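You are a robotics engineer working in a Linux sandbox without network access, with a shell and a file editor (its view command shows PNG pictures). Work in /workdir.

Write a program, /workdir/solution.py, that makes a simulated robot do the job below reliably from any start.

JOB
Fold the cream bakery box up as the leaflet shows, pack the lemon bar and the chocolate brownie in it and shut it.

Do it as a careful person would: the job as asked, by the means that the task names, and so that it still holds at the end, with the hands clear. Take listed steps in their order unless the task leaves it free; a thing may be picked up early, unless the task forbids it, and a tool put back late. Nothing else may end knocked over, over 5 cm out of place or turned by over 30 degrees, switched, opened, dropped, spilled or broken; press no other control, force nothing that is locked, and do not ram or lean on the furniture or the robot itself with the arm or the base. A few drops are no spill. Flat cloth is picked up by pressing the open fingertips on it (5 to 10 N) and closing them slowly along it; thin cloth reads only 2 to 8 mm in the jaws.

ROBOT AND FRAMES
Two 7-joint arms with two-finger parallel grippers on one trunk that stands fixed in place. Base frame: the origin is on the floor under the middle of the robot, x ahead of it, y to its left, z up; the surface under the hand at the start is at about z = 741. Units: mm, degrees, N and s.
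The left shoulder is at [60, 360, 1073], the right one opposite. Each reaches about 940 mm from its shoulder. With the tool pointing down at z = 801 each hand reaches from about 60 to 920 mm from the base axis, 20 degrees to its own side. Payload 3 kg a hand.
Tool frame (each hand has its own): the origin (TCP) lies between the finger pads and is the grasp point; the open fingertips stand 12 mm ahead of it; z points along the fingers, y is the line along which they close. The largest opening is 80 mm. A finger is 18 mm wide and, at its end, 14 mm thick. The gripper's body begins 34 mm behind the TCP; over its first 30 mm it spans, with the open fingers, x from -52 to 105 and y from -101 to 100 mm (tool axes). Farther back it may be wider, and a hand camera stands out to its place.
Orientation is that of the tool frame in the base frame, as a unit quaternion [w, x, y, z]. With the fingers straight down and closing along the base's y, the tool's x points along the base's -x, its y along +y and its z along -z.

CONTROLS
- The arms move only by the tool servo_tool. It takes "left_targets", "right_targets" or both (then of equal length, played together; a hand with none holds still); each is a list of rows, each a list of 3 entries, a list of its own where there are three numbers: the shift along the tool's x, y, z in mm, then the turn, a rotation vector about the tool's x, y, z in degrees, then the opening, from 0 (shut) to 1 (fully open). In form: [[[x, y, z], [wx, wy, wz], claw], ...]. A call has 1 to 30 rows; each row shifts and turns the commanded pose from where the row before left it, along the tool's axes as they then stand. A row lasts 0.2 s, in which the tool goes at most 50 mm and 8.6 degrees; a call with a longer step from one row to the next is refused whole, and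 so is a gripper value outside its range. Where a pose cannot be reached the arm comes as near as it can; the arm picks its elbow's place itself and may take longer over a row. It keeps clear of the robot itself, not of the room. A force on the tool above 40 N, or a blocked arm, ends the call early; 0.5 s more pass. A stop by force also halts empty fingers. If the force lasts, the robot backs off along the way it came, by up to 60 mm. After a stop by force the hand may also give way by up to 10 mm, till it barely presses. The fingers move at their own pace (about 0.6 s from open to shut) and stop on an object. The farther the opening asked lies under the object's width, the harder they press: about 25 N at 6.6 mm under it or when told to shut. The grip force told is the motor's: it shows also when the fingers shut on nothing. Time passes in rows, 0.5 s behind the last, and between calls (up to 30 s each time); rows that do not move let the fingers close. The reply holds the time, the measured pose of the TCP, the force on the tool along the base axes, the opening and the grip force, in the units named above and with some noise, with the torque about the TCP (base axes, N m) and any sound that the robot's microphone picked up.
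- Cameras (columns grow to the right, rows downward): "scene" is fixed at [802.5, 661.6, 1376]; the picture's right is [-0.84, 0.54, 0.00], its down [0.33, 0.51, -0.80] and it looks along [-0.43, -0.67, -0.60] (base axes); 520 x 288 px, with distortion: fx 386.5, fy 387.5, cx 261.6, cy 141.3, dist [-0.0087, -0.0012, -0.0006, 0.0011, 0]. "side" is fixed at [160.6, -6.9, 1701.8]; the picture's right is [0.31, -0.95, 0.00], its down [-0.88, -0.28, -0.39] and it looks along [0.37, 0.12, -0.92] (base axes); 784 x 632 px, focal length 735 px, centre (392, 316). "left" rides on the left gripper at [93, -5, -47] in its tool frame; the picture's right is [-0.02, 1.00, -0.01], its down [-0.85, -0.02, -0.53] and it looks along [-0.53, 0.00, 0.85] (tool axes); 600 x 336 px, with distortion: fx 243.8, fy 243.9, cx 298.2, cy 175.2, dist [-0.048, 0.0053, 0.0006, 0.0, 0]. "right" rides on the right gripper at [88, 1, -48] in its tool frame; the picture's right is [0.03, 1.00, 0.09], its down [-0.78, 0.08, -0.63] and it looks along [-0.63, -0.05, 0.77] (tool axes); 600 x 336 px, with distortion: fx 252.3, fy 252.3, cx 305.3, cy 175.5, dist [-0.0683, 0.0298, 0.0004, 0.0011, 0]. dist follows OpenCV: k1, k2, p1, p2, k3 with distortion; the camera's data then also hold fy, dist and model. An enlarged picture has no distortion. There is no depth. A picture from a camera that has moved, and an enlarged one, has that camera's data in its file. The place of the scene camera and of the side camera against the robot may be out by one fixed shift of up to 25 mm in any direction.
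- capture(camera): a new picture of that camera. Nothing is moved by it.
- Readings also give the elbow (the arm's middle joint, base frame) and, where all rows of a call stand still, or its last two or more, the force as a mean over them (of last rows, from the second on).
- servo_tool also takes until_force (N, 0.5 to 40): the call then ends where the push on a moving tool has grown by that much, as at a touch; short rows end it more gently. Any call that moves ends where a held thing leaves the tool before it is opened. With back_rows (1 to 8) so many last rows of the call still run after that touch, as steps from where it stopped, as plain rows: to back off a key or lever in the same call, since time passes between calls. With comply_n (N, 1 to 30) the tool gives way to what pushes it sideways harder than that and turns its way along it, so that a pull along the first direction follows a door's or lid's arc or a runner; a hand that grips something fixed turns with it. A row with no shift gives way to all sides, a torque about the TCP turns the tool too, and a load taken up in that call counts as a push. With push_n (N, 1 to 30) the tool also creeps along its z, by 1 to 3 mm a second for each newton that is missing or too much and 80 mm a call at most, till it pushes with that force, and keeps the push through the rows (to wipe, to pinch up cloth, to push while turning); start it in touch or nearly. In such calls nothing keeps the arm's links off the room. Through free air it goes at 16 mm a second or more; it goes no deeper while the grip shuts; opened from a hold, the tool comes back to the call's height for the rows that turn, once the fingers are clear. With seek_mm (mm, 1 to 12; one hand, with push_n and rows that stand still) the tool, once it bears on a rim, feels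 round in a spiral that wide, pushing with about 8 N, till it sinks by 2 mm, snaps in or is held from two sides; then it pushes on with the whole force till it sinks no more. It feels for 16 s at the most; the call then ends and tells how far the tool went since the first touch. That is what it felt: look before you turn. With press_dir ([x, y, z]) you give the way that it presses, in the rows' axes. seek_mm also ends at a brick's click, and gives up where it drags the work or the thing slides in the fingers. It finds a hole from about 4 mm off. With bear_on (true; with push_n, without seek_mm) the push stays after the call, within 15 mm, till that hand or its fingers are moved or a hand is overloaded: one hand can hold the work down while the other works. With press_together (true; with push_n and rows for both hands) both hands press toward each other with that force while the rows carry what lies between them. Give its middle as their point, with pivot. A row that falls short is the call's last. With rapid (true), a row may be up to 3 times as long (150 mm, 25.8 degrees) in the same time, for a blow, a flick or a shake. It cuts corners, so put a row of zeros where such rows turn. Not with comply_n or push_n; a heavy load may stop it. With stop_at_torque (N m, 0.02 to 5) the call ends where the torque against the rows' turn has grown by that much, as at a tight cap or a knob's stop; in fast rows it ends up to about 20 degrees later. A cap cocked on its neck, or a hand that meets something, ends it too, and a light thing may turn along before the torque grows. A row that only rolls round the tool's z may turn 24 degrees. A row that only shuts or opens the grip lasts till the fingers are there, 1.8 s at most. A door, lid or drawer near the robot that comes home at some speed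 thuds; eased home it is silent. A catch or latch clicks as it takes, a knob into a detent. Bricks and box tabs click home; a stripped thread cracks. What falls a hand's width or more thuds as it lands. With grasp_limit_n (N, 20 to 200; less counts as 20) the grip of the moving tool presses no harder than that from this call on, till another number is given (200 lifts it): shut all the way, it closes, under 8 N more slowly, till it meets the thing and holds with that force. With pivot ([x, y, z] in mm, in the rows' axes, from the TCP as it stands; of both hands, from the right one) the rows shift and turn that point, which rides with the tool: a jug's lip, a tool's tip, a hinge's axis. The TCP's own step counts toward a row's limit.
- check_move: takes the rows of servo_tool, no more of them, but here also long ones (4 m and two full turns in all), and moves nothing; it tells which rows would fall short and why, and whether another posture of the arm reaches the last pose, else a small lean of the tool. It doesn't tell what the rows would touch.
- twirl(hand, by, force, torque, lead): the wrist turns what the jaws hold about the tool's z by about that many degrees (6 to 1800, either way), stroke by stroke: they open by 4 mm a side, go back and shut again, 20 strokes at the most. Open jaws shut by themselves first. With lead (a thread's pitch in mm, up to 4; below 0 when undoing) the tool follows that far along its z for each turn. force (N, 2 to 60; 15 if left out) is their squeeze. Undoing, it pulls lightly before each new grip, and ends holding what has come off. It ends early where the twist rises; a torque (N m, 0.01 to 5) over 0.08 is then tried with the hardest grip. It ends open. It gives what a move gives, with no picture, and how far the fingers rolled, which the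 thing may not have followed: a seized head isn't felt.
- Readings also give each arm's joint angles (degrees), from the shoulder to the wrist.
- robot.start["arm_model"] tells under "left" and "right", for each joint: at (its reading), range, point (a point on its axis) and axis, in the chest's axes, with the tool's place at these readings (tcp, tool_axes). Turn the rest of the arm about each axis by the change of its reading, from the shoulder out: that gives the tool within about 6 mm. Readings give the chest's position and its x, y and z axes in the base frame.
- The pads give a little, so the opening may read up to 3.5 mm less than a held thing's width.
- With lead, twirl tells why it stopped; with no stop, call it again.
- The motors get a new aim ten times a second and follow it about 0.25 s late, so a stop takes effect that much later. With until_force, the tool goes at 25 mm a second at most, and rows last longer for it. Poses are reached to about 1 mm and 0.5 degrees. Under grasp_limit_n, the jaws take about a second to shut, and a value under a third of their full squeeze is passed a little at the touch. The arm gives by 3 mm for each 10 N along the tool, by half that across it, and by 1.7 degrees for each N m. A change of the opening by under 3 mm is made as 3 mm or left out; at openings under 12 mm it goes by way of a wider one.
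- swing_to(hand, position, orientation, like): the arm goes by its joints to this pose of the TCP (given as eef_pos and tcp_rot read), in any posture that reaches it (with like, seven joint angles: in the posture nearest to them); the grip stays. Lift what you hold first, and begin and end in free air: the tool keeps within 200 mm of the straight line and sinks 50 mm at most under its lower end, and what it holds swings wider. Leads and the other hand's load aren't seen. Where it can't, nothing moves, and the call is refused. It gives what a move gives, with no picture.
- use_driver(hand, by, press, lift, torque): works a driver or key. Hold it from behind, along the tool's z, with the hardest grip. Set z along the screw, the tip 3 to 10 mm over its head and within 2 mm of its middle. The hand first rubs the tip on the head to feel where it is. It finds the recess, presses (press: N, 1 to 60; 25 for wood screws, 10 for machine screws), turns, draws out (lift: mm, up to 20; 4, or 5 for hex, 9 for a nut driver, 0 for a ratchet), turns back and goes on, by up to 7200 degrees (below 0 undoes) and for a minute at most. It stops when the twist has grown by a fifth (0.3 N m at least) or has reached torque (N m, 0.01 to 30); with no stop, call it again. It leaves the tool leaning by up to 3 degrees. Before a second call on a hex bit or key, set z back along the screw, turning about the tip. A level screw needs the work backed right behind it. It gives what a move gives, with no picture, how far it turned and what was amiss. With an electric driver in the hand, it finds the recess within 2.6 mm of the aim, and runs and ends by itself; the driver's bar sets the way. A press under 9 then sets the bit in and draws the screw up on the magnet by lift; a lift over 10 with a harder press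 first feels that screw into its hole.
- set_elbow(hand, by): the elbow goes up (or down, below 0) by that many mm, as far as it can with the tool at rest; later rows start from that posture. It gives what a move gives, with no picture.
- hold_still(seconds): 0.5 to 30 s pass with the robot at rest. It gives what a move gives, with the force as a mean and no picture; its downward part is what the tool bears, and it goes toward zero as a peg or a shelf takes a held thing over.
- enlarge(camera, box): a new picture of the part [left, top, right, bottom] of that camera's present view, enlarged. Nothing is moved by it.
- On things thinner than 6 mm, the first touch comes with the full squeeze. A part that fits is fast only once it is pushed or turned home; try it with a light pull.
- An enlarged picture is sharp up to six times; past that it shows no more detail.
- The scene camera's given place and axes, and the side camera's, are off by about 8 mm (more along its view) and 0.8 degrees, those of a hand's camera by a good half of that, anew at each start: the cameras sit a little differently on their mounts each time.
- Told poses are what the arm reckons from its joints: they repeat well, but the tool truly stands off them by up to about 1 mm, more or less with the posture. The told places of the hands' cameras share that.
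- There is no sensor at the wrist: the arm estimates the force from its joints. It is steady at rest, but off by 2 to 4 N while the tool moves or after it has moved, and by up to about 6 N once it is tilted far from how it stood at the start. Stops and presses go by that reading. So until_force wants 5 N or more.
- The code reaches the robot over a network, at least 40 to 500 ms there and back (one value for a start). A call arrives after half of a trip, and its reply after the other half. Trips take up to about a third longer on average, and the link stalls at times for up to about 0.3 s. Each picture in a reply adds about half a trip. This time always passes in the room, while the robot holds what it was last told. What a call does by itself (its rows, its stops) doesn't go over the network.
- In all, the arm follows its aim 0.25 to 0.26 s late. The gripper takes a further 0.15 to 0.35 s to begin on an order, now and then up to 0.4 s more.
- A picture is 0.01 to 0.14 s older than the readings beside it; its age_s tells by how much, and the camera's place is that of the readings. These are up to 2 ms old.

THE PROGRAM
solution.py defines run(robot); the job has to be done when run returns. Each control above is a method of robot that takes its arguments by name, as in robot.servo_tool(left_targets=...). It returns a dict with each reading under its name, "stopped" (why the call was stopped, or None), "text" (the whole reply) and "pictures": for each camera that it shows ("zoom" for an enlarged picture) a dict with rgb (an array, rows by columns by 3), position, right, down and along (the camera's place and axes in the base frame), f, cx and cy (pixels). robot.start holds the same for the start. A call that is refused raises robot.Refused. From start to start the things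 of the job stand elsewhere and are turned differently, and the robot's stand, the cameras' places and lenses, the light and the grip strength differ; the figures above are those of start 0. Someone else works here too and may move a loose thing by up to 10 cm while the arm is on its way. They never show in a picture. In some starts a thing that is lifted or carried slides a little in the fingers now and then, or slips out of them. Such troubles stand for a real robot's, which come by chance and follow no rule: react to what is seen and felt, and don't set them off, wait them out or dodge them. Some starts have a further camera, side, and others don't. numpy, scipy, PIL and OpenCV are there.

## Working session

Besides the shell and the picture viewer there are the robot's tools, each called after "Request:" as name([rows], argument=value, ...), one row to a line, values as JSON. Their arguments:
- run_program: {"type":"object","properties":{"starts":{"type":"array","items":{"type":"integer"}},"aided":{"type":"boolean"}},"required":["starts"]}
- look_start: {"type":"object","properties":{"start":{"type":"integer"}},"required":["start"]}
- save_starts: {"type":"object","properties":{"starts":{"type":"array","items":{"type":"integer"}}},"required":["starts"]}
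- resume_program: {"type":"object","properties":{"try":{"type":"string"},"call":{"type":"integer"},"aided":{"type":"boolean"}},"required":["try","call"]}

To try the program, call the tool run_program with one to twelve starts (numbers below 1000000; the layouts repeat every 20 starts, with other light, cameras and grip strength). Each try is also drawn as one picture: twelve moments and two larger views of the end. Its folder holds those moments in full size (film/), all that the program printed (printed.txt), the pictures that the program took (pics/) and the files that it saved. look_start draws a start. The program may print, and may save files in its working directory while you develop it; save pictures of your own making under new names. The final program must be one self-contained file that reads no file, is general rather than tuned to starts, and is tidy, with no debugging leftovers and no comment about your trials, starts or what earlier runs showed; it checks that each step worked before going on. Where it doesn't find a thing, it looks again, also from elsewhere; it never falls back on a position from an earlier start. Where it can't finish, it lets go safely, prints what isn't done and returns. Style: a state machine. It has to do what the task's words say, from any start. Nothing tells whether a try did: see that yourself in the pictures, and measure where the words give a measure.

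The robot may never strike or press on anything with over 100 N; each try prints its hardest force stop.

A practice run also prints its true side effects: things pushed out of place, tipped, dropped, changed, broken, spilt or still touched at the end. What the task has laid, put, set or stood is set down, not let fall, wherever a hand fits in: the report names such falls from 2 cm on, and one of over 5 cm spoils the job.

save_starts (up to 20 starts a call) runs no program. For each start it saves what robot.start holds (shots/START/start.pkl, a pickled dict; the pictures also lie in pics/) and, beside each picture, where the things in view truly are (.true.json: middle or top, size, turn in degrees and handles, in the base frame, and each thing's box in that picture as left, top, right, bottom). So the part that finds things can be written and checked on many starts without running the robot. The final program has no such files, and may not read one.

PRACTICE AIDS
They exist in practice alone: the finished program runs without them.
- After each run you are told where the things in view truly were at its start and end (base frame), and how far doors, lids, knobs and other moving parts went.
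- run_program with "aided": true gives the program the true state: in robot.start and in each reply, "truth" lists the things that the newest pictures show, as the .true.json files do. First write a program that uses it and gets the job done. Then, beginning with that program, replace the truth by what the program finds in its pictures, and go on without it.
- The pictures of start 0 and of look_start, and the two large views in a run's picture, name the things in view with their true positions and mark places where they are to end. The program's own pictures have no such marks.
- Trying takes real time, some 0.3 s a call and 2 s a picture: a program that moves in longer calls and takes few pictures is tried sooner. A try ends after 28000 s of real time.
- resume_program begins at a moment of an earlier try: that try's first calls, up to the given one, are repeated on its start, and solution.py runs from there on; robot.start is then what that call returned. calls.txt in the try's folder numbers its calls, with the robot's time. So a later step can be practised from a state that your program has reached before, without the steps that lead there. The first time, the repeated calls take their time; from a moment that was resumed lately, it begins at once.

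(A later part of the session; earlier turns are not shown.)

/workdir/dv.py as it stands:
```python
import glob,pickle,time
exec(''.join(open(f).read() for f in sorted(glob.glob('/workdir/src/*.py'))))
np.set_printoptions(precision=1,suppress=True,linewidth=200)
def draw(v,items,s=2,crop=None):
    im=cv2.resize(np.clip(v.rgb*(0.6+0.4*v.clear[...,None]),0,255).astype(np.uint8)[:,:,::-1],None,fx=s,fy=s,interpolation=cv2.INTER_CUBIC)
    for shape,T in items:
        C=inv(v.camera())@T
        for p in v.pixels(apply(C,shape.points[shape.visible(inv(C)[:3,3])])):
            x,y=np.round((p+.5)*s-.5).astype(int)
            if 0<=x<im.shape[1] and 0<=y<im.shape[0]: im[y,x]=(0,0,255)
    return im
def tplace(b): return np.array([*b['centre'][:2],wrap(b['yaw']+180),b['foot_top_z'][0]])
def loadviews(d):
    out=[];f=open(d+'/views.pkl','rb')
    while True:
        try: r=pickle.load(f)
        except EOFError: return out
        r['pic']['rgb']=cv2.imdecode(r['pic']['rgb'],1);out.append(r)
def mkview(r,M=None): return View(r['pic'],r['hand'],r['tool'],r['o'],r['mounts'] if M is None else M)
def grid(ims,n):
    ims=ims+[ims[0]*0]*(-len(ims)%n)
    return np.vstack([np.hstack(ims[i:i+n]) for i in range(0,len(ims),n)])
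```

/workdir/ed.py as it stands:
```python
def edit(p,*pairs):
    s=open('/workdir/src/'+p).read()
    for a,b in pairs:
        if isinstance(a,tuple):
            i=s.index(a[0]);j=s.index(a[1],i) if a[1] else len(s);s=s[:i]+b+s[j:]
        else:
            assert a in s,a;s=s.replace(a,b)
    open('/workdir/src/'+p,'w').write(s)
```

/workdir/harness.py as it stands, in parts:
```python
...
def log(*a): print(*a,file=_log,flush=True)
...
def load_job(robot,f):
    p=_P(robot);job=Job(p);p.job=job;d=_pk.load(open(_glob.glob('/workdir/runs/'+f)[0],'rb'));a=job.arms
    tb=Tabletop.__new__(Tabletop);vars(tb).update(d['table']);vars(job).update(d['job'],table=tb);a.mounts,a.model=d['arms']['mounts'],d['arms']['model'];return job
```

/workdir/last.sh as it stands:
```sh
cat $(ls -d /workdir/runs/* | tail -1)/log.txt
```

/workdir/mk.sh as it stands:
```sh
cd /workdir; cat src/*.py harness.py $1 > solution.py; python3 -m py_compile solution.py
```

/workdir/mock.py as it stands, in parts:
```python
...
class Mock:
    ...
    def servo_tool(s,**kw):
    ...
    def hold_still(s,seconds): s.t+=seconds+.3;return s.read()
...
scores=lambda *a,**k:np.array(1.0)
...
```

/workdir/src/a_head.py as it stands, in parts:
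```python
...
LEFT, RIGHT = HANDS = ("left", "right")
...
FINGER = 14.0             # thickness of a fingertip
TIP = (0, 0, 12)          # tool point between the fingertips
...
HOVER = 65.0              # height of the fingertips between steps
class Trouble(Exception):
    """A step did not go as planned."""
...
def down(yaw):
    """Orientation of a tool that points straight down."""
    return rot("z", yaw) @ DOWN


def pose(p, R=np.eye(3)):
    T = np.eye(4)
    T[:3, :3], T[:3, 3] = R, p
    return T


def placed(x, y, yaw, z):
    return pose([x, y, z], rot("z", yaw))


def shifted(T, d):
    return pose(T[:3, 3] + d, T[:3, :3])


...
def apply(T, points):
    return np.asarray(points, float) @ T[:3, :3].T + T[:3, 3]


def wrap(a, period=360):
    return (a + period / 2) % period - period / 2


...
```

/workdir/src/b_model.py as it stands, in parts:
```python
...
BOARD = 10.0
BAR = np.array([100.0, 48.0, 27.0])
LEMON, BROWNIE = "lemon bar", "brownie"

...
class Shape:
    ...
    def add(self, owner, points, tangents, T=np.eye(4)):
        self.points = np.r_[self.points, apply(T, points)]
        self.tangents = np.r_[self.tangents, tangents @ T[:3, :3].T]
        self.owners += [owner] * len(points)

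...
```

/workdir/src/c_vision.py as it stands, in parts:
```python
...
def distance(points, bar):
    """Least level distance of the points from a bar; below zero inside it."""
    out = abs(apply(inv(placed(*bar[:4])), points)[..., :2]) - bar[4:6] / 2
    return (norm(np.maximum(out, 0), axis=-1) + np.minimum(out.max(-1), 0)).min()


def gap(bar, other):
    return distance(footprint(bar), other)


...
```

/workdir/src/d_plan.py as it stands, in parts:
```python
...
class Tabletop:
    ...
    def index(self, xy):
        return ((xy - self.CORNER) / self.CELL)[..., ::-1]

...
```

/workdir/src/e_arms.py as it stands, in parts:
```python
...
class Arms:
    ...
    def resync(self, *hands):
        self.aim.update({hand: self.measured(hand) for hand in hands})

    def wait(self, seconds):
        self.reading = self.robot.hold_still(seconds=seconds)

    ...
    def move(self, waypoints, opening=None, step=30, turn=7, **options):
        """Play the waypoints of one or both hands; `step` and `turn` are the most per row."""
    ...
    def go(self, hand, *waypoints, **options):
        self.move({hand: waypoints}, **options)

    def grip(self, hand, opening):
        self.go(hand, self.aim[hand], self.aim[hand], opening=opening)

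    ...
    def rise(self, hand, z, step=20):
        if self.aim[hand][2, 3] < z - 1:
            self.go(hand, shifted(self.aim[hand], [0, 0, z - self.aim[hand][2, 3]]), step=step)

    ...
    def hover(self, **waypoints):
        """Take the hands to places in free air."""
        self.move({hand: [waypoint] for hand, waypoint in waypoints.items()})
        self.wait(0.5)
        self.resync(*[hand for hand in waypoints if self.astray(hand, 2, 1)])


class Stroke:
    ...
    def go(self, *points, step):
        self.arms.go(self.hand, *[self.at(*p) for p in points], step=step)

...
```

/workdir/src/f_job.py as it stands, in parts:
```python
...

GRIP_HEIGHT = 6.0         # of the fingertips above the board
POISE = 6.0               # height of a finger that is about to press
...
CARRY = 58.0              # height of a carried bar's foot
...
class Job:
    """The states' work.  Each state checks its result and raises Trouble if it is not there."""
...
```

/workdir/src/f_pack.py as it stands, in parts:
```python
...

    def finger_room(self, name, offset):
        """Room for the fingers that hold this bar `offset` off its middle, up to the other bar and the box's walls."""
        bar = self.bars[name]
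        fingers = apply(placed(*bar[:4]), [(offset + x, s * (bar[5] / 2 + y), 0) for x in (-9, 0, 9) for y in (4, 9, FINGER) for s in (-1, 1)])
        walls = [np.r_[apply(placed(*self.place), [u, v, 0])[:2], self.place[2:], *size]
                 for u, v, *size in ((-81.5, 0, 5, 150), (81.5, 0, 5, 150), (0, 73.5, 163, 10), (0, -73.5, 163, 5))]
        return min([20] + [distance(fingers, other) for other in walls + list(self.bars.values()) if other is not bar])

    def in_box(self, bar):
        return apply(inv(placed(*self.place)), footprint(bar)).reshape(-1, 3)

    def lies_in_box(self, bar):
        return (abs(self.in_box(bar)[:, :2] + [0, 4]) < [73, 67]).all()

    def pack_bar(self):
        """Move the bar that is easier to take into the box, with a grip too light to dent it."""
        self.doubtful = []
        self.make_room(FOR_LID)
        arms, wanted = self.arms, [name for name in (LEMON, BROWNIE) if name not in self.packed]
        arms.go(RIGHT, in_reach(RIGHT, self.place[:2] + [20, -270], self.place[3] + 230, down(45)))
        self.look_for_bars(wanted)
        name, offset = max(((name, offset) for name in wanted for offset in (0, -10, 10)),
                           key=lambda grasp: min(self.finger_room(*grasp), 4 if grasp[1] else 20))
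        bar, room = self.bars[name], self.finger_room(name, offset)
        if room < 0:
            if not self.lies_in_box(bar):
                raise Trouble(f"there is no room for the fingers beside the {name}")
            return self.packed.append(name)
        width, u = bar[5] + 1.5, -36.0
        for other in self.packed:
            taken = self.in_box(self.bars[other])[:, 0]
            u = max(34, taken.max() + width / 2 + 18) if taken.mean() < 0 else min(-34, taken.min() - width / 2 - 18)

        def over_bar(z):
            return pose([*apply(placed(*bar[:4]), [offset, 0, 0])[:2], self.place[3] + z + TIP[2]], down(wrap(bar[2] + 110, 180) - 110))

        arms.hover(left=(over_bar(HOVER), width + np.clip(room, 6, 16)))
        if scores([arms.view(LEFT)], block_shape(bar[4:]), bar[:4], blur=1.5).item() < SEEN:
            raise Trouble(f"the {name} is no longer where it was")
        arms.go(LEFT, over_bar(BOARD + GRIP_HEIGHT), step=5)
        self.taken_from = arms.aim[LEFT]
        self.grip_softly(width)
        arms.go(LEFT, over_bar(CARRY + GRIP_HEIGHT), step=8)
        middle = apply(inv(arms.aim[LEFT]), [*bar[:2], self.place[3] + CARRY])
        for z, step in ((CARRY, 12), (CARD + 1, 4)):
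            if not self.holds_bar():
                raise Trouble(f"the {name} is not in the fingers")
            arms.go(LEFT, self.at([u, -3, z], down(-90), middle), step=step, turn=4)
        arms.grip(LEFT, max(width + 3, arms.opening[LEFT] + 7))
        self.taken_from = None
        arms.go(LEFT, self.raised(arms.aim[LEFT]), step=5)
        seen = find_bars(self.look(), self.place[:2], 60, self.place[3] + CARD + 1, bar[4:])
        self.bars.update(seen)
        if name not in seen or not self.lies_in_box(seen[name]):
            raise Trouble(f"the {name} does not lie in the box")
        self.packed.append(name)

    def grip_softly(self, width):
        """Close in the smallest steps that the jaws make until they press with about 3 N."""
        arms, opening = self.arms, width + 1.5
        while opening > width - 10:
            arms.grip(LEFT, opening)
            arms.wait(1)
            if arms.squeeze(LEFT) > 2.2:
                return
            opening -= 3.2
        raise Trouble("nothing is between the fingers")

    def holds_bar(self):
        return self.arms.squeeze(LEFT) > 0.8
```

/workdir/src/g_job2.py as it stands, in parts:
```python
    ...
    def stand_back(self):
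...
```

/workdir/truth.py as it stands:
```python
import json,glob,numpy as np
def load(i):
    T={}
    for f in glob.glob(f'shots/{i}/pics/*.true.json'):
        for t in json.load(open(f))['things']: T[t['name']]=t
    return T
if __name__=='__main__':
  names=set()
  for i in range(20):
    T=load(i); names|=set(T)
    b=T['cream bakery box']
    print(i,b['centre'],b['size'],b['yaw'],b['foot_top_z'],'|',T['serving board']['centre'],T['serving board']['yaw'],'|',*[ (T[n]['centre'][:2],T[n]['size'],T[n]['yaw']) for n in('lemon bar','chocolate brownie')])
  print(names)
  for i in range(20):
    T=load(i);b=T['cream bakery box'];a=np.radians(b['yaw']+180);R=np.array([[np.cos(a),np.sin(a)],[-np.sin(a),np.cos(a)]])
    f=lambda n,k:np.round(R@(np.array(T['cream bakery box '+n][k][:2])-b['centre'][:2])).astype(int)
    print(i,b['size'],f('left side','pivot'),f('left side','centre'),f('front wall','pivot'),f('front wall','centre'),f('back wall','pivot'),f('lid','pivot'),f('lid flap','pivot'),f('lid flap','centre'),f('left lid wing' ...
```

```bash
cd /workdir && cat > x1.py <<'EOF'
def run(robot):
    j=load_job(robot,'063_start51/state_472*');a=j.arms
    def g(rows,**k):
        r=robot.servo_tool(left_targets=[[[0,0,z],[0,0,0],o/80] for z,o in rows],**k);a.reading=r;return r
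    for o in(44.5,44,44,43.5,43,42):
        out=[]
        for k in range(35):
            g([(-1,76)],grasp_limit_n=20);s=g([(1,o)])['left_grip_width'];r=robot.hold_still(seconds=1.5);out+=[(s,r['left_grip_width'],r['left_gripper_force'],bool(r['stopped']))]
        out=np.array(out);log(o,out.min(0),out.mean(0),out.max(0))
    g([(0,60)]);a.opening[LEFT]=60;a.resync(LEFT);a.rise(LEFT,900);j.stand_back()
EOF
./mk.sh x1.py; cat > t12.py <<'EOF'
from dv import *
from truth import load
for s in range(20):
    T=load(s);j=Job.__new__(Job);j.place=np.array([0,-900,0,740.])
    j.bars={k:np.r_[T[m]['centre'][:2],T[m]['yaw'],750,T[m]['size']] for k,m in((LEMON,'lemon bar'),(BROWNIE,'chocolate brownie'))}
    print(s,[round(j.finger_room(k,0)) for k in j.bars],end='; ')
EOF
python3 t12.py
```

```text
0 [20, 20]; 1 [20, 20]; 2 [20, 20]; 3 [13, 9]; 4 [8, 0]; 5 [20, 7]; 6 [4, 20]; 7 [20, 17]; 8 [20, 16]; 9 [20, 3]; 10 [20, 20]; 11 [20, 20]; 12 [20, 18]; 13 [20, 20]; 14 [20, 20]; 15 [20, 20]; 16 [20, 17]; 17 [20, 13]; 18 [20, 20]; 19 [20, 20]; 
```

Request:
resume_program(try="063_start51", call=502)

```text
start 51: the program ran to its end; ended at 2273 s after 635 calls; force stops 0; side effects: lemon bar broken; picture: runs/070_start51/film.png
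truly, at the start (base frame, mm): cream bakery box middle [431.0, -256.0, 742.0], turned 170.0 degrees; lemon bar middle [377.0, 27.0, 763.0], turned -87.0 degrees; cream bakery box inside top [431.0, -258.0, 743.0], turned 170.0 degrees; chocolate brownie middle [489.0, 34.0, 763.0], turned -120.0 degrees; serving board middle [434.0, 47.0, 745.0], turned -86.0 degrees; cream bakery box back wall middle [413.0, -353.0, 742.0], turned to -0.0 degrees (shut 90.0, open 0.0); cream bakery box inner wall middle [458.0, -111.0, 742.0], turned to 0.0 degrees (shut 90.0, open 0.0); cream bakery box right back ear middle [312.0, -333.0, 742.0], turned to 0.0 degrees (shut 90.0, open 0.0); cream bakery box wall top middle [453.0, -135.0, 742.0], turned to -0.0 degrees (shut 90.0, open 0.0); cream bakery box right side middle [330.0, -237.0, 742.0], turned to 0.0 degrees (shut 90.0, open 0.0); cream bakery box left back ear middle [514.0, -371.0, 742.0], turned to 0.0 degrees (shut 90.0, open 0.0); cream bakery box lid middle [396.0, -444.0, 742.0], turned to 0.0 degrees (shut 90.0, open 0.0); cream bakery box left side middle [533.0, -275.0, 742.0], turned to 0.0 degrees (shut 90.0, open 0.0); cream bakery box right lid wing middle [304.0, -430.0, 742.0], turned to 0.0 degrees (shut 90.0, open 0.0); cream bakery box front wall middle [449.0, -160.0, 742.0], turned to -0.0 degrees (shut 90.0, open 0.0); cream bakery box left front ear middle [551.0, -176.0, 742.0], turned to -0.0 degrees (shut 90.0, open 0.0)
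truly, at the end (base frame, mm): cream bakery box middle [461.0, -237.0, 742.0], turned 150.0 degrees; lemon bar middle [377.0, 35.0, 763.0], turned -87.0 degrees; cream bakery box inside top [460.0, -238.0, 743.0], turned 150.0 degrees; chocolate brownie middle [489.0, 34.0, 763.0], turned -120.0 degrees; cream bakery box left lid wing middle [440.0, -448.0, 755.0], turned to 55.6 degrees (shut 90.0, open 0.0); cream bakery box left back ear middle [474.0, -330.0, 764.0], turned to 86.3 degrees (shut 90.0, open 0.0); cream bakery box lid flap middle [333.0, -463.0, 759.0], turned to 96.9 degrees (shut 90.0, open 0.0); cream bakery box lid middle [367.0, -403.0, 742.0], turned to 0.0 degrees (shut 90.0, open 0.0); cream bakery box back wall middle [413.0, -322.0, 742.0], turned to -0.0 degrees (shut 90.0, open 0.0); cream bakery box right back ear middle [374.0, -274.0, 764.0], turned to 84.6 degrees (shut 90.0, open 0.0); cream bakery box right lid wing middle [290.0, -363.0, 755.0], turned to 53.8 degrees (shut 90.0, open 0.0); cream bakery box left side middle [532.0, -277.0, 763.0], turned to 88.6 degrees (shut 90.0, open 0.0); cream bakery box right side middle [390.0, -196.0, 763.0], turned to 88.6 degrees (shut 90.0, open 0.0); cream bakery box wall top middle [497.0, -173.0, 785.0], turned to 80.0 degrees (shut 90.0, open 0.0); cream bakery box inner wall middle [495.0, -176.0, 765.0], turned to 98.9 degrees (shut 90.0, open 0.0); cream bakery box front wall middle [499.0, -170.0, 763.0], turned to 89.4 degrees (shut 90.0, open 0.0)
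truly, parts that move: cream bakery box back wall turns from 90 (shut) to 0 (open) degrees: -0 at the start, -0 to -0 on the way, -0 at the end; cream bakery box inner wall turns from 90 (shut) to 0 (open) degrees: 0 at the start, 0 to 98.9 on the way, 98.9 at the end; cream bakery box right back ear turns from 90 (shut) to 0 (open) degrees: 0 at the start, 0 to 84.6 on the way, 84.6 at the end; cream bakery box wall top turns from 90 (shut) to 0 (open) degrees: -0 at the start, -0 to 80 on the way, 80 at the end; cream bakery box right side turns from 90 (shut) to 0 (open) degrees: 0 at the start, 0 to 88.6 on the way, 88.6 at the end; cream bakery box left back ear turns from 90 (shut) to 0 (open) degrees: 0 at the start, 0 to 86.3 on the way, 86.3 at the end; cream bakery box lid turns from 90 (shut) to 0 (open) degrees: 0 at the start, 0 to 0 on the way, 0 at the end; cream bakery box left side turns from 90 (shut) to 0 (open) degrees: 0 at the start, 0 to 88.6 on the way, 88.6 at the end
```

```bash
cd /workdir && ./last.sh | head -6
```

```text
44.5 [55.6 43.9  2.4  0. ] [58.4 44.4  3.2  0. ] [64.4 44.8  4.1  0. ]
44 [55.6 43.6  2.5  0. ] [58.1 44.   3.4  0. ] [62.8 44.5  4.4  0. ]
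44 [55.4 43.   2.6  0. ] [58.2 43.9  3.5  0. ] [63.5 44.6  4.2  0. ]
43.5 [55.6 42.7  3.   0. ] [57.7 43.6  3.8  0. ] [60.5 44.1  5.2  0. ]
43 [55.4 42.5  3.2  0. ] [57.9 43.5  4.   0. ] [60.5 43.9  5.4  0. ]
42 [55.4 40.9  0.   0. ] [57.3 42.4  3.3  0. ] [60.5 43.7  6.2  0. ]
```

```bash
cd /workdir
python3 - <<'EOF'
from ed import *
edit('f_pack.py',
(('    def finger_room','    def in_box'),'''    def finger_room(self, name, offset):
        """Room for each finger that holds this bar `offset` off its middle, up to the other bar and the box's walls."""
        bar = self.bars[name]
        walls = [np.r_[apply(placed(*self.place), [u, v, 0])[:2], self.place[2:], *size]
                 for u, v, *size in ((-81.5, 0, 5, 150), (81.5, 0, 5, 150), (0, 73.5, 163, 10), (0, -73.5, 163, 5))]
        others = walls + [other for other in self.bars.values() if other is not bar]
        fingers = [[(offset + x, s * (bar[5] / 2 + y), 0) for x in (-9, 0, 9) for y in (4, 9, FINGER)] for s in (-1, 1)]
        return np.array([min(distance(apply(placed(*bar[:4]), finger), other) for other in others) for finger in fingers])

'''),
(('        name, offset = max(','        width, u = '),'''        name, offset = max(((name, offset) for name in wanted for offset in (0, -10, 10)),
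                           key=lambda grasp: min(*self.finger_room(*grasp), 4 if grasp[1] else 40))
        bar, room = self.bars[name], self.finger_room(name, offset)
        if room.min() < 0:
            if not self.lies_in_box(bar):
                raise Trouble(f"there is no room for the fingers beside the {name}")
            return self.packed.append(name)
        play = np.maximum(room - 4, 2)
        play = np.minimum(play, 27 - min(*play, 13.5))
'''),
(('        def over_bar(z)','        if scores([arms.view'),'''        def over_bar(z):
            xy = apply(placed(*bar[:4]), [offset, (play[1] - play[0]) / 2, 0])[:2]
            return pose([*xy, self.place[3] + z + TIP[2]], down(wrap(bar[2] + 110, 180) - 110))

        arms.hover(left=(over_bar(HOVER), min(80, width + play.sum())))
'''),
('over_bar(BOARD + GRIP_HEIGHT), step=5)','over_bar(BOARD + GRIP_HEIGHT), step=4, until_force=10)'),
('self.place[3] + CARRY])\n','self.place[3] + CARRY]) * [1, 0, 1]\n'),
('''        arms.grip(LEFT, max(width + 3, arms.opening[LEFT] + 7))
''','''        arms.grip(LEFT, arms.opening[LEFT] + 7)
'''),
(('    def grip_softly',None),'''    def grip_softly(self, width):
        """Close a little farther each time until the jaws press with 2 to 3 N.

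        Jaws that meet a thing during a move pinch it hard for a moment, so they start from wide and arrive after the move.
        """
        arms, T, wide, opening = self.arms, self.arms.aim[LEFT], self.arms.opening[LEFT], width - 2
        while opening > width - 11:
            arms.go(LEFT, shifted(T, [0, 0, 1]), opening=wide, grasp_limit_n=20)
            arms.wait(0.5)
            arms.go(LEFT, T, opening=opening)
            arms.wait(1)
            squeeze = self.mean_squeeze()
            if squeeze > 2:
                return
            opening -= min(3, (2.8 - squeeze) / BAR_STIFFNESS)
        raise Trouble("nothing is between the fingers")

    def mean_squeeze(self):
        readings = []
        for _ in range(3):
            self.arms.wait(0.5)
            readings.append(self.arms.squeeze(LEFT))
        return np.mean(readings)

    def holds_bar(self):
        return self.arms.squeeze(LEFT) > 0.8 or self.mean_squeeze() > 0.6

'''))
edit('b_model.py',('LEMON, BROWNIE =','BAR_STIFFNESS = 0.7       # N per mm\nLEMON, BROWNIE ='))
edit('e_arms.py',('self.aim[hand], self.aim[hand], opening=opening)','self.aim[hand], self.aim[hand], opening=opening, grasp_limit_n=200)'))
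edit('f_job.py',('GRIP_HEIGHT = 6.0','GRIP_HEIGHT = 5.0'))
edit('f_pack.py',('bar[5] + 1.5','bar[5] + 1'))
EOF
./mk.sh; python3 mock.py 4
```

```text
4 near side(603,-198,-33) near wing(723,-84,-39) pack the (645,-72,-51) 
     
```

Request:
run_program(starts=[42,44,48,55], aided=true)

```text
start 42: the program ran to its end; ended at 939 s after 459 calls; force stops 0; side effects: none; picture: runs/071_start42/film.png
truly, at the start (base frame, mm): cream bakery box middle [545.0, 0.0, 743.0], turned -157.0 degrees; lemon bar middle [559.0, 285.0, 764.0], turned 97.0 degrees; cream bakery box inside top [545.0, -1.0, 744.0], turned -157.0 degrees; chocolate brownie middle [647.0, 271.0, 764.0], turned 80.0 degrees; cream bakery box back wall middle [583.0, -90.0, 743.0], turned to -0.0 degrees (shut 90.0, open 0.0); cream bakery box right back ear middle [488.0, -130.0, 743.0], turned to 0.0 degrees (shut 90.0, open 0.0); cream bakery box lid middle [619.0, -176.0, 743.0], turned to 0.0 degrees (shut 90.0, open 0.0); cream bakery box right lid wing middle [534.0, -215.0, 743.0], turned to 0.0 degrees (shut 90.0, open 0.0); cream bakery box left back ear middle [677.0, -50.0, 743.0], turned to 0.0 degrees (shut 90.0, open 0.0); cream bakery box right side middle [450.0, -40.0, 743.0], turned to 0.0 degrees (shut 90.0, open 0.0); cream bakery box left lid wing middle [706.0, -142.0, 743.0], turned to 0.0 degrees (shut 90.0, open 0.0); cream bakery box left side middle [640.0, 40.0, 743.0], turned to 0.0 degrees (shut 90.0, open 0.0); serving board middle [595.0, 283.0, 746.0], turned -96.0 degrees; cream bakery box lid flap middle [653.0, -258.0, 743.0], turned to 0.0 degrees (shut 90.0, open 0.0); cream bakery box inner wall middle [487.0, 136.0, 743.0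], turned to 0.0 degrees (shut 90.0, open 0.0); bakery box leaflet middle [836.0, -90.0, 874.0], turned -77.0 degrees
truly, at the end (base frame, mm): cream bakery box middle [560.0, -28.0, 743.0], turned 139.0 degrees; lemon bar middle [533.0, -9.0, 757.0], turned 49.0 degrees; cream bakery box inside top [559.0, -30.0, 744.0], turned 139.0 degrees; chocolate brownie middle [647.0, 271.0, 764.0], turned 80.0 degrees; cream bakery box lid flap middle [391.0, -226.0, 760.0], turned to 97.0 degrees (shut 90.0, open 0.0); cream bakery box left lid wing middle [499.0, -232.0, 756.0], turned to 54.7 degrees (shut 90.0, open 0.0); serving board middle [595.0, 283.0, 746.0], turned -96.0 degrees; cream bakery box lid middle [436.0, -174.0, 743.0], turned to 0.0 degrees (shut 90.0, open 0.0)
truly, parts that move: cream bakery box back wall turns from 90 (shut) to 0 (open) degrees: -0 at the start, -1.2 to 1 on the way, -0 at the end; cream bakery box right back ear turns from 90 (shut) to 0 (open) degrees: 0 at the start, -27.9 to 164.2 on the way, 84.7 at the end; cream bakery box lid turns from 90 (shut) to 0 (open) degrees: 0 at the start, -2 to 0.4 on the way, 0 at the end; cream bakery box right lid wing turns from 90 (shut) to 0 (open) degrees: 0 at the start, 0 to 96.4 on the way, 51.6 at the end; cream bakery box left back ear turns from 90 (shut) to 0 (open) degrees: 0 at the start, -27 to 161.5 on the way, 83.7 at the end; cream bakery box right side turns from 90 (shut) to 0 (open) degrees: 0 at the start, 0 to 146.4 on the way, 88.6 at the end; cream bakery box left lid wing turns from 90 (shut) to 0 (open) degrees: 0 at the start, 0 to 102 on the way, 54.7 at the end; cream bakery box left side turns from 90 (shut) to 0 (open) degrees: 0 at the start, 0 to 145.7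 on the way, 88.6 at the end
Could not lock the front wall: the tabs are not in their slots.
Could not pack the second bar: there is no room for the fingers beside the brownie.
Could not pack the second bar: there is no room for the fingers beside the brownie.
Could not pack the second bar: there is no room for the fingers beside the brownie.
Could not pack the second bar: there is no room for the fingers beside the brownie.
Not done: pack the second bar, raise the lid, lower the lid, shut the lid.

start 44: the program ran to its end; ended at 869 s after 467 calls; force stops 0; side effects: none; picture: runs/071_start44/film.png
truly, at the start (base frame, mm): cream bakery box middle [657.0, -197.0, 734.0], turned -168.0 degrees; lemon bar middle [627.0, 179.0, 756.0], turned -96.0 degrees; cream bakery box inside top [658.0, -199.0, 735.0], turned -168.0 degrees; chocolate brownie middle [561.0, 142.0, 756.0], turned 98.0 degrees; serving board middle [591.0, 163.0, 737.0], turned -49.0 degrees; cream bakery box right back ear middle [577.0, -314.0, 734.0], turned to 0.0 degrees (shut 90.0, open 0.0); cream bakery box right side middle [556.0, -219.0, 734.0], turned to 0.0 degrees (shut 90.0, open 0.0); cream bakery box right lid wing middle [607.0, -406.0, 734.0], turned to 0.0 degrees (shut 90.0, open 0.0); cream bakery box back wall middle [678.0, -293.0, 734.0], turned to -0.0 degrees (shut 90.0, open 0.0); cream bakery box right front ear middle [535.0, -121.0, 734.0], turned to -0.0 degrees (shut 90.0, open 0.0); cream bakery box lid middle [698.0, -384.0, 734.0], turned to 0.0 degrees (shut 90.0, open 0.0); cream bakery box front wall middle [636.0, -101.0, 734.0], turned to -0.0 degrees (shut 90.0, open 0.0); cream bakery box inner wall middle [626.0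, -53.0, 734.0], turned to 0.0 degrees (shut 90.0, open 0.0); cream bakery box wall top middle [631.0, -77.0, 734.0], turned to -0.0 degrees (shut 90.0, open 0.0); cream bakery box lid flap middle [717.0, -470.0, 734.0], turned to 0.0 degrees (shut 90.0, open 0.0); cream bakery box left back ear middle [778.0, -270.0, 734.0], turned to 0.0 degrees (shut 90.0, open 0.0)
truly, at the end (base frame, mm): cream bakery box middle [658.0, -59.0, 734.0], turned 124.0 degrees; lemon bar middle [638.0, -34.0, 749.0], turned -146.0 degrees; cream bakery box inside top [657.0, -60.0, 735.0], turned 124.0 degrees; chocolate brownie middle [561.0, 142.0, 756.0], turned 99.0 degrees; cream bakery box lid flap middle [442.0, -206.0, 751.0], turned to 95.4 degrees (shut 90.0, open 0.0); cream bakery box left lid wing middle [547.0, -240.0, 747.0], turned to 53.5 degrees (shut 90.0, open 0.0)
truly, parts that move: cream bakery box right back ear turns from 90 (shut) to 0 (open) degrees: 0 at the start, -22.9 to 163.4 on the way, 84.2 at the end; cream bakery box right side turns from 90 (shut) to 0 (open) degrees: 0 at the start, 0 to 144.1 on the way, 88.5 at the end; cream bakery box right lid wing turns from 90 (shut) to 0 (open) degrees: 0 at the start, 0 to 98.7 on the way, 52.4 at the end; cream bakery box back wall turns from 90 (shut) to 0 (open) degrees: -0 at the start, -0.8 to -0 on the way, 0 at the end; cream bakery box right front ear turns from 90 (shut) to 0 (open) degrees: -0 at the start, -22.9 to 163.7 on the way, 89.5 at the end; cream bakery box lid turns from 90 (shut) to 0 (open) degrees: 0 at the start, -1.8 to 0.1 on the way, -0 at the end; cream bakery box front wall turns from 90 (shut) to 0 (open) degrees: -0 at the start, -0 to 91.1 on the way, 89.4 at the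 end; cream bakery box inner wall turns from 90 (shut) to 0 (open) degrees: 0 at the start, 0 to 107.8 on the way, 98.7 at the end
Could not fold the near wing: the wing does not stay up.
Could not fold the flap: a hand fell short of its aim.
Could not fold the flap: a hand fell short of its aim.
Could not fold the flap: a hand fell short of its aim.
Could not pack the second bar: there is no room for the fingers beside the brownie.
Could not pack the second bar: there is no room for the fingers beside the brownie.
Could not pack the second bar: there is no room for the fingers beside the brownie.
Could not pack the second bar: there is no room for the fingers beside the brownie.
Not done: pack the second bar, raise the lid, lower the lid, shut the lid.

start 48: the program ran to its end; ended at 989 s after 462 calls; force stops 0; side effects: none; picture: runs/071_start48/film.png
truly, at the start (base frame, mm): cream bakery box middle [671.0, -143.0, 744.0], turned -163.0 degrees; lemon bar middle [623.0, 113.0, 767.0], turned -167.0 degrees; cream bakery box inside top [671.0, -144.0, 745.0], turned -163.0 degrees; chocolate brownie middle [530.0, 163.0, 767.0], turned -124.0 degrees; cream bakery box right side middle [572.0, -173.0, 744.0], turned to 0.0 degrees (shut 90.0, open 0.0); cream bakery box right back ear middle [601.0, -266.0, 744.0], turned to 0.0 degrees (shut 90.0, open 0.0); serving board middle [587.0, 141.0, 748.0], turned -107.0 degrees; cream bakery box back wall middle [700.0, -237.0, 744.0], turned to -0.0 degrees (shut 90.0, open 0.0); cream bakery box right front ear middle [543.0, -77.0, 744.0], turned to -0.0 degrees (shut 90.0, open 0.0); cream bakery box right lid wing middle [639.0, -356.0, 744.0], turned to 0.0 degrees (shut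 90.0, open 0.0); cream bakery box front wall middle [642.0, -49.0, 744.0], turned to -0.0 degrees (shut 90.0, open 0.0); cream bakery box wall top middle [635.0, -25.0, 744.0], turned to -0.0 degrees (shut 90.0, open 0.0); cream bakery box lid middle [727.0, -326.0, 744.0], turned to 0.0 degrees (shut 90.0, open 0.0); cream bakery box left side middle [770.0, -112.0, 744.0], turned to 0.0 degrees (shut 90.0, open 0.0); cream bakery box inner wall middle [628.0, -2.0, 744.0], turned to 0.0 degrees (shut 90.0, open 0.0); cream bakery box left back ear middle [798.0, -206.0, 744.0], turned to 0.0 degrees (shut 90.0, open 0.0)
truly, at the end (base frame, mm): cream bakery box middle [617.0, -104.0, 744.0], turned 140.0 degrees; lemon bar middle [585.0, -82.0, 760.0], turned -130.0 degrees; cream bakery box inside top [615.0, -105.0, 745.0], turned 140.0 degrees; chocolate brownie middle [639.0, -127.0, 760.0], turned -130.0 degrees; cream bakery box left back ear middle [614.0, -197.0, 766.0], turned to 90.0 degrees (shut 90.0, open 0.0); cream bakery box back wall middle [568.0, -163.0, 766.0], turned to 90.6 degrees (shut 90.0, open 0.0)
truly, parts that move: cream bakery box right side turns from 90 (shut) to 0 (open) degrees: 0 at the start, 0 to 143.7 on the way, 89.1 at the end; cream bakery box right back ear turns from 90 (shut) to 0 (open) degrees: 0 at the start, -21.7 to 161.9 on the way, 90 at the end; cream bakery box back wall turns from 90 (shut) to 0 (open) degrees: -0 at the start, -1.2 to 90.6 on the way, 90.6 at the end; cream bakery box right front ear turns from 90 (shut) to 0 (open) degrees: -0 at the start, -21.8 to 163.7 on the way, 89.5 at the end; cream bakery box right lid wing turns from 90 (shut) to 0 (open) degrees: 0 at the start, 0 to 98.9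 on the way, 87.3 at the end; cream bakery box front wall turns from 90 (shut) to 0 (open) degrees: -0 at the start, -0.1 to 90.9 on the way, 89.3 at the end; cream bakery box wall top turns from 90 (shut) to 0 (open) degrees: -0 at the start, -0.2 to 97.6 on the way, 83.1 at the end; cream bakery box lid turns from 90 (shut) to 0 (open) degrees: 0 at the start, -2.4 to 90.2 on the way, 90.2 at the end
Could not fold the near wing: the wing does not stay up.

start 55: the program ran to its end; ended at 938 s after 490 calls; force stops 0; side effects: none; picture: runs/071_start55/film.png
truly, at the start (base frame, mm): cream bakery box middle [450.0, -79.0, 733.0], turned 180.0 degrees; lemon bar middle [476.0, 185.0, 755.0], turned -126.0 degrees; cream bakery box inside top [450.0, -81.0, 734.0], turned 180.0 degrees; chocolate brownie middle [375.0, 212.0, 755.0], turned -85.0 degrees; cream bakery box left lid wing middle [543.0, -273.0, 733.0], turned to 0.0 degrees (shut 90.0, open 0.0); cream bakery box left back ear middle [552.0, -177.0, 733.0], turned to 0.0 degrees (shut 90.0, open 0.0); cream bakery box lid middle [449.0, -270.0, 733.0], turned to 0.0 degrees (shut 90.0, open 0.0); cream bakery box back wall middle [449.0, -177.0, 733.0], turned to -0.0 degrees (shut 90.0, open 0.0); cream bakery box lid flap middle [449.0, -359.0, 733.0], turned to 0.0 degrees (shut 90.0, open 0.0); serving board middle [424.0, 183.0, 736.0], turned -105.0 degrees; cream bakery box left side middle [553.0, -79.0, 733.0], turned to 0.0 degrees (shut 90.0, open 0.0); cream bakery box right lid wing middle [356.0, -273.0, 733.0], turned to 0.0 degrees (shut 90.0, open 0.0); cream bakery box right back ear middle [347.0, -176.0, 733.0], turned to 0.0 degrees (shut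 90.0, open 0.0); cream bakery box inner wall middle [450.0, 69.0, 733.0], turned to 0.0 degrees (shut 90.0, open 0.0); cream bakery box left front ear middle [553.0, 21.0, 733.0], turned to -0.0 degrees (shut 90.0, open 0.0); cream bakery box right side middle [346.0, -79.0, 733.0], turned to 0.0 degrees (shut 90.0, open 0.0)
truly, at the end (base frame, mm): cream bakery box middle [543.0, -94.0, 733.0], turned 155.0 degrees; lemon bar middle [572.0, -109.0, 748.0], turned -116.0 degrees; cream bakery box inside top [542.0, -96.0, 734.0], turned 155.0 degrees; chocolate brownie middle [510.0, -83.0, 748.0], turned -117.0 degrees; serving board middle [424.0, 183.0, 736.0], turned -105.0 degrees; cream bakery box back wall middle [510.0, -163.0, 754.0], turned to 90.6 degrees (shut 90.0, open 0.0); cream bakery box left back ear middle [564.0, -185.0, 755.0], turned to 90.0 degrees (shut 90.0, open 0.0)
truly, parts that move: cream bakery box left lid wing turns from 90 (shut) to 0 (open) degrees: 0 at the start, 0 to 101.5 on the way, 87.3 at the end; cream bakery box left back ear turns from 90 (shut) to 0 (open) degrees: 0 at the start, -28.1 to 163.1 on the way, 90 at the end; cream bakery box lid turns from 90 (shut) to 0 (open) degrees: 0 at the start, -0.8 to 90.3 on the way, 90.3 at the end; cream bakery box back wall turns from 90 (shut) to 0 (open) degrees: -0 at the start, -0.5 to 90.6 on the way, 90.6 at the end; cream bakery box lid flap turns from 90 (shut) to 0 (open) degrees: 0 at the start, 0 to 162.6 on the way, 97.1 at the end; cream bakery box left side turns from 90 (shut) to 0 (open) degrees: 0 at the start, 0 to 146.6 on the way, 89.1 at the end; cream bakery box right lid wing turns from 90 (shut) to 0 (open) degrees: 0 at the start, 0 to 97.9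 on the way, 87.3 at the end; cream bakery box right back ear turns from 90 (shut) to 0 (open) degrees: 0 at the start, -27.9 to 165 on the way, 90 at the end
Could not pack the second bar: there is no room for the fingers beside the lemon bar.
```

```bash
cd /workdir && cat > sm.sh <<'EOF'
for d in /workdir/runs/$1*; do echo ${d##*/}; grep -E "^#|!|^  check" $d/log.txt | python3 -c "
import sys,re
st='';gap=set()
for l in sys.stdin:
    l=l.rstrip()
    if l.startswith('# =='): st=l[5:].replace('fold the ','').split(', t')[0]+') ';continue
    if l.startswith('  check'):
        if float(l.split()[1])>0.5: continue
    elif l.startswith('# fit'):
        w=l.split();o=[]
        if 'err' in w and max(abs(float(x)) for x in w[5].split(','))>2.4: o+=w[4:6]
        for x in w[2:]:
            m=re.match(r'(.+)=(-?\d+)/(-?\d+)$',x)
            if m and m[1]!='in' and abs(int(m[2])-int(m[3]))>7: o.append(x)
            if re.match(r's-?[\d.]+$',x) and float(x[1:])<0.7: o.append(x)
        if not o: continue
        l='fit '+' '.join(o)
    elif l.startswith('#  bars'): l=l[3:]
    elif 'TROUBLE' in l: l=l[10:].split('] [')[0]
    elif '!' in l:
        k=l.split()[2]
        if '!gap' in l and (k in gap or int(l.split('!gap(')[1].split(',')[0])>3): continue
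        if 'left the tool' in l and 'front' in k: continue
        gap.add(k);l=' '.join(l.split()[:3:2])+' '+l[l.index('!'):]
    print('  '+st+l[:170]);st=''
"; done
EOF
./sm.sh 071
```

```text
071_start42
  lock the front wall (call 173) Trouble('the tabs are not in their slots') ['fold_front'
  lock the front wall (call 229) 260 land:4<fold_front:33 !heard: click, click
  pack the first bar (call 357) bars lem 559,285,98,752,95,45,24 s1.55 bro 648,271,80,750,95,45,25 s1.47
  bars lem 533,-9,50,744,95,44,24 s1.53 bro 506,21,48,746,106,38,26 s0.51
  pack the second bar (call 415) bars lem 533,-9,48,749,94,43,21 s1.29 bro 509,27,48,750,129,37,20 s0.67
  Trouble('there is no room for the fingers beside the brownie') ['pack_bar'
  pack the second bar (call 427) bars lem 533,-9,48,752,94,43,18 s1.26 bro 509,26,48,751,130,37,17 s0.71
  Trouble('there is no room for the fingers beside the brownie') ['pack_bar'
  pack the second bar (call 438) bars lem 533,-10,48,755,94,43,14 s1.21 bro 508,26,48,752,130,38,15 s0.73
  Trouble('there is no room for the fingers beside the brownie') ['pack_bar'
  pack the second bar (call 449) bars lem 533,-11,48,757,94,43,11 s1.15 bro 513,31,48,752,117,37,14 s0.81
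  Trouble('there is no room for the fingers beside the brownie') ['pack_bar'
071_start44
  lock the front wall (call 171) 194 land:4<fold_front:33 !heard: click, click
  near wing (call 201) Trouble('the wing does not stay up') ['fold_wing'
  flap (call 292) 299 approach:8<slide:8 !left hand out of reach, approached as far as the arm can: row 4 (row 4: the arm is stretched; short by 13.0 mm and 0.0 degrees)
  Trouble('a hand fell short of its aim') ['fold_flap', 'make_room', 'slide', 'press', 'land', 'go', 'move'
  flap (call 307) 314 approach:8<slide:8 !left hand out of reach, approached as far as the arm can: row 3 (row 3: the arm is stretched; short by 13.0 mm and 0.0 degrees)
  Trouble('a hand fell short of its aim') ['fold_flap', 'make_room', 'slide', 'approach', 'move'
  flap (call 321) 328 approach:8<slide:8 !left hand out of reach, approached as far as the arm can: row 4 (row 4: the arm is stretched; short by 13.0 mm and 0.0 degrees)
  Trouble('a hand fell short of its aim') ['fold_flap', 'make_room', 'slide', 'press', 'land', 'go', 'move'
  flap (call 336) 343 approach:8<slide:8 !left hand out of reach, approached as far as the arm can: row 4 (row 4: the arm is stretched; short by 7.0 mm and 0.0 degrees)
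  pack the first bar (call 376) bars lem 626,178,84,744,96,45,25 s1.55 bro 560,142,98,742,97,48,26 s1.08
  bars lem 637,-35,34,735,96,45,26 s1.51 bro 622,3,34,737,90,36,25 s0.65
  pack the second bar (call 421) bars lem 637,-34,34,738,95,45,25 s1.34 bro 614,0,34,739,94,36,20 s0.75
  Trouble('there is no room for the fingers beside the brownie') ['pack_bar'
  pack the second bar (call 434) bars lem 638,-34,34,743,95,44,20 s1.30 bro 614,-1,34,740,96,36,18 s0.72
  Trouble('there is no room for the fingers beside the brownie') ['pack_bar'
  pack the second bar (call 446) bars lem 637,-35,34,751,94,43,12 s1.04 bro 614,-0,34,742,95,36,16 s0.74
  Trouble('there is no room for the fingers beside the brownie') ['pack_bar'
  pack the second bar (call 457) bars lem 637,-35,34,752,95,43,10 s1.06 bro 614,-1,34,743,95,37,14 s0.74
  Trouble('there is no room for the fingers beside the brownie') ['pack_bar'
071_start48
  lock the front wall (call 172) 199 land:4<fold_front:33 !heard: click, click
  near wing (call 206) Trouble('the wing does not stay up') ['fold_wing'
  pack the first bar (call 321) bars lem 623,113,14,753,98,46,27 s1.73 bro 531,163,56,755,98,46,26 s1.30
  bars lem 589,-83,50,746,98,45,27 s1.57
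  pack the second bar (call 365) bars bro 530,163,55,752,99,48,28 s1.41
  bars bro 640,-125,51,746,98,47,27 s1.63 lem 587,-80,51,746,98,46,27 s1.61
071_start55
  lock the front wall (call 173) 208 land:4<fold_front:33 !heard: click, click
  pack the first bar (call 321) bars lem 475,184,54,739,95,46,28 s1.60 bro 376,212,95,742,96,46,26 s1.20
  bars bro 512,-84,64,735,96,46,25 s1.42
  pack the second bar (call 380) bars lem 475,184,54,742,95,44,25 s1.52 bro 417,233,165,740,96,45,22 s0.52
  Trouble('there is no room for the fingers beside the lemon bar') ['pack_bar'
  pack the second bar (call 391) bars lem 475,184,54,744,95,45,24 s1.54 bro 416,235,165,740,99,41,20 s0.58
  bars lem 572,-110,65,735,96,45,26 s1.64 bro 511,-83,64,735,96,46,24 s1.43
```

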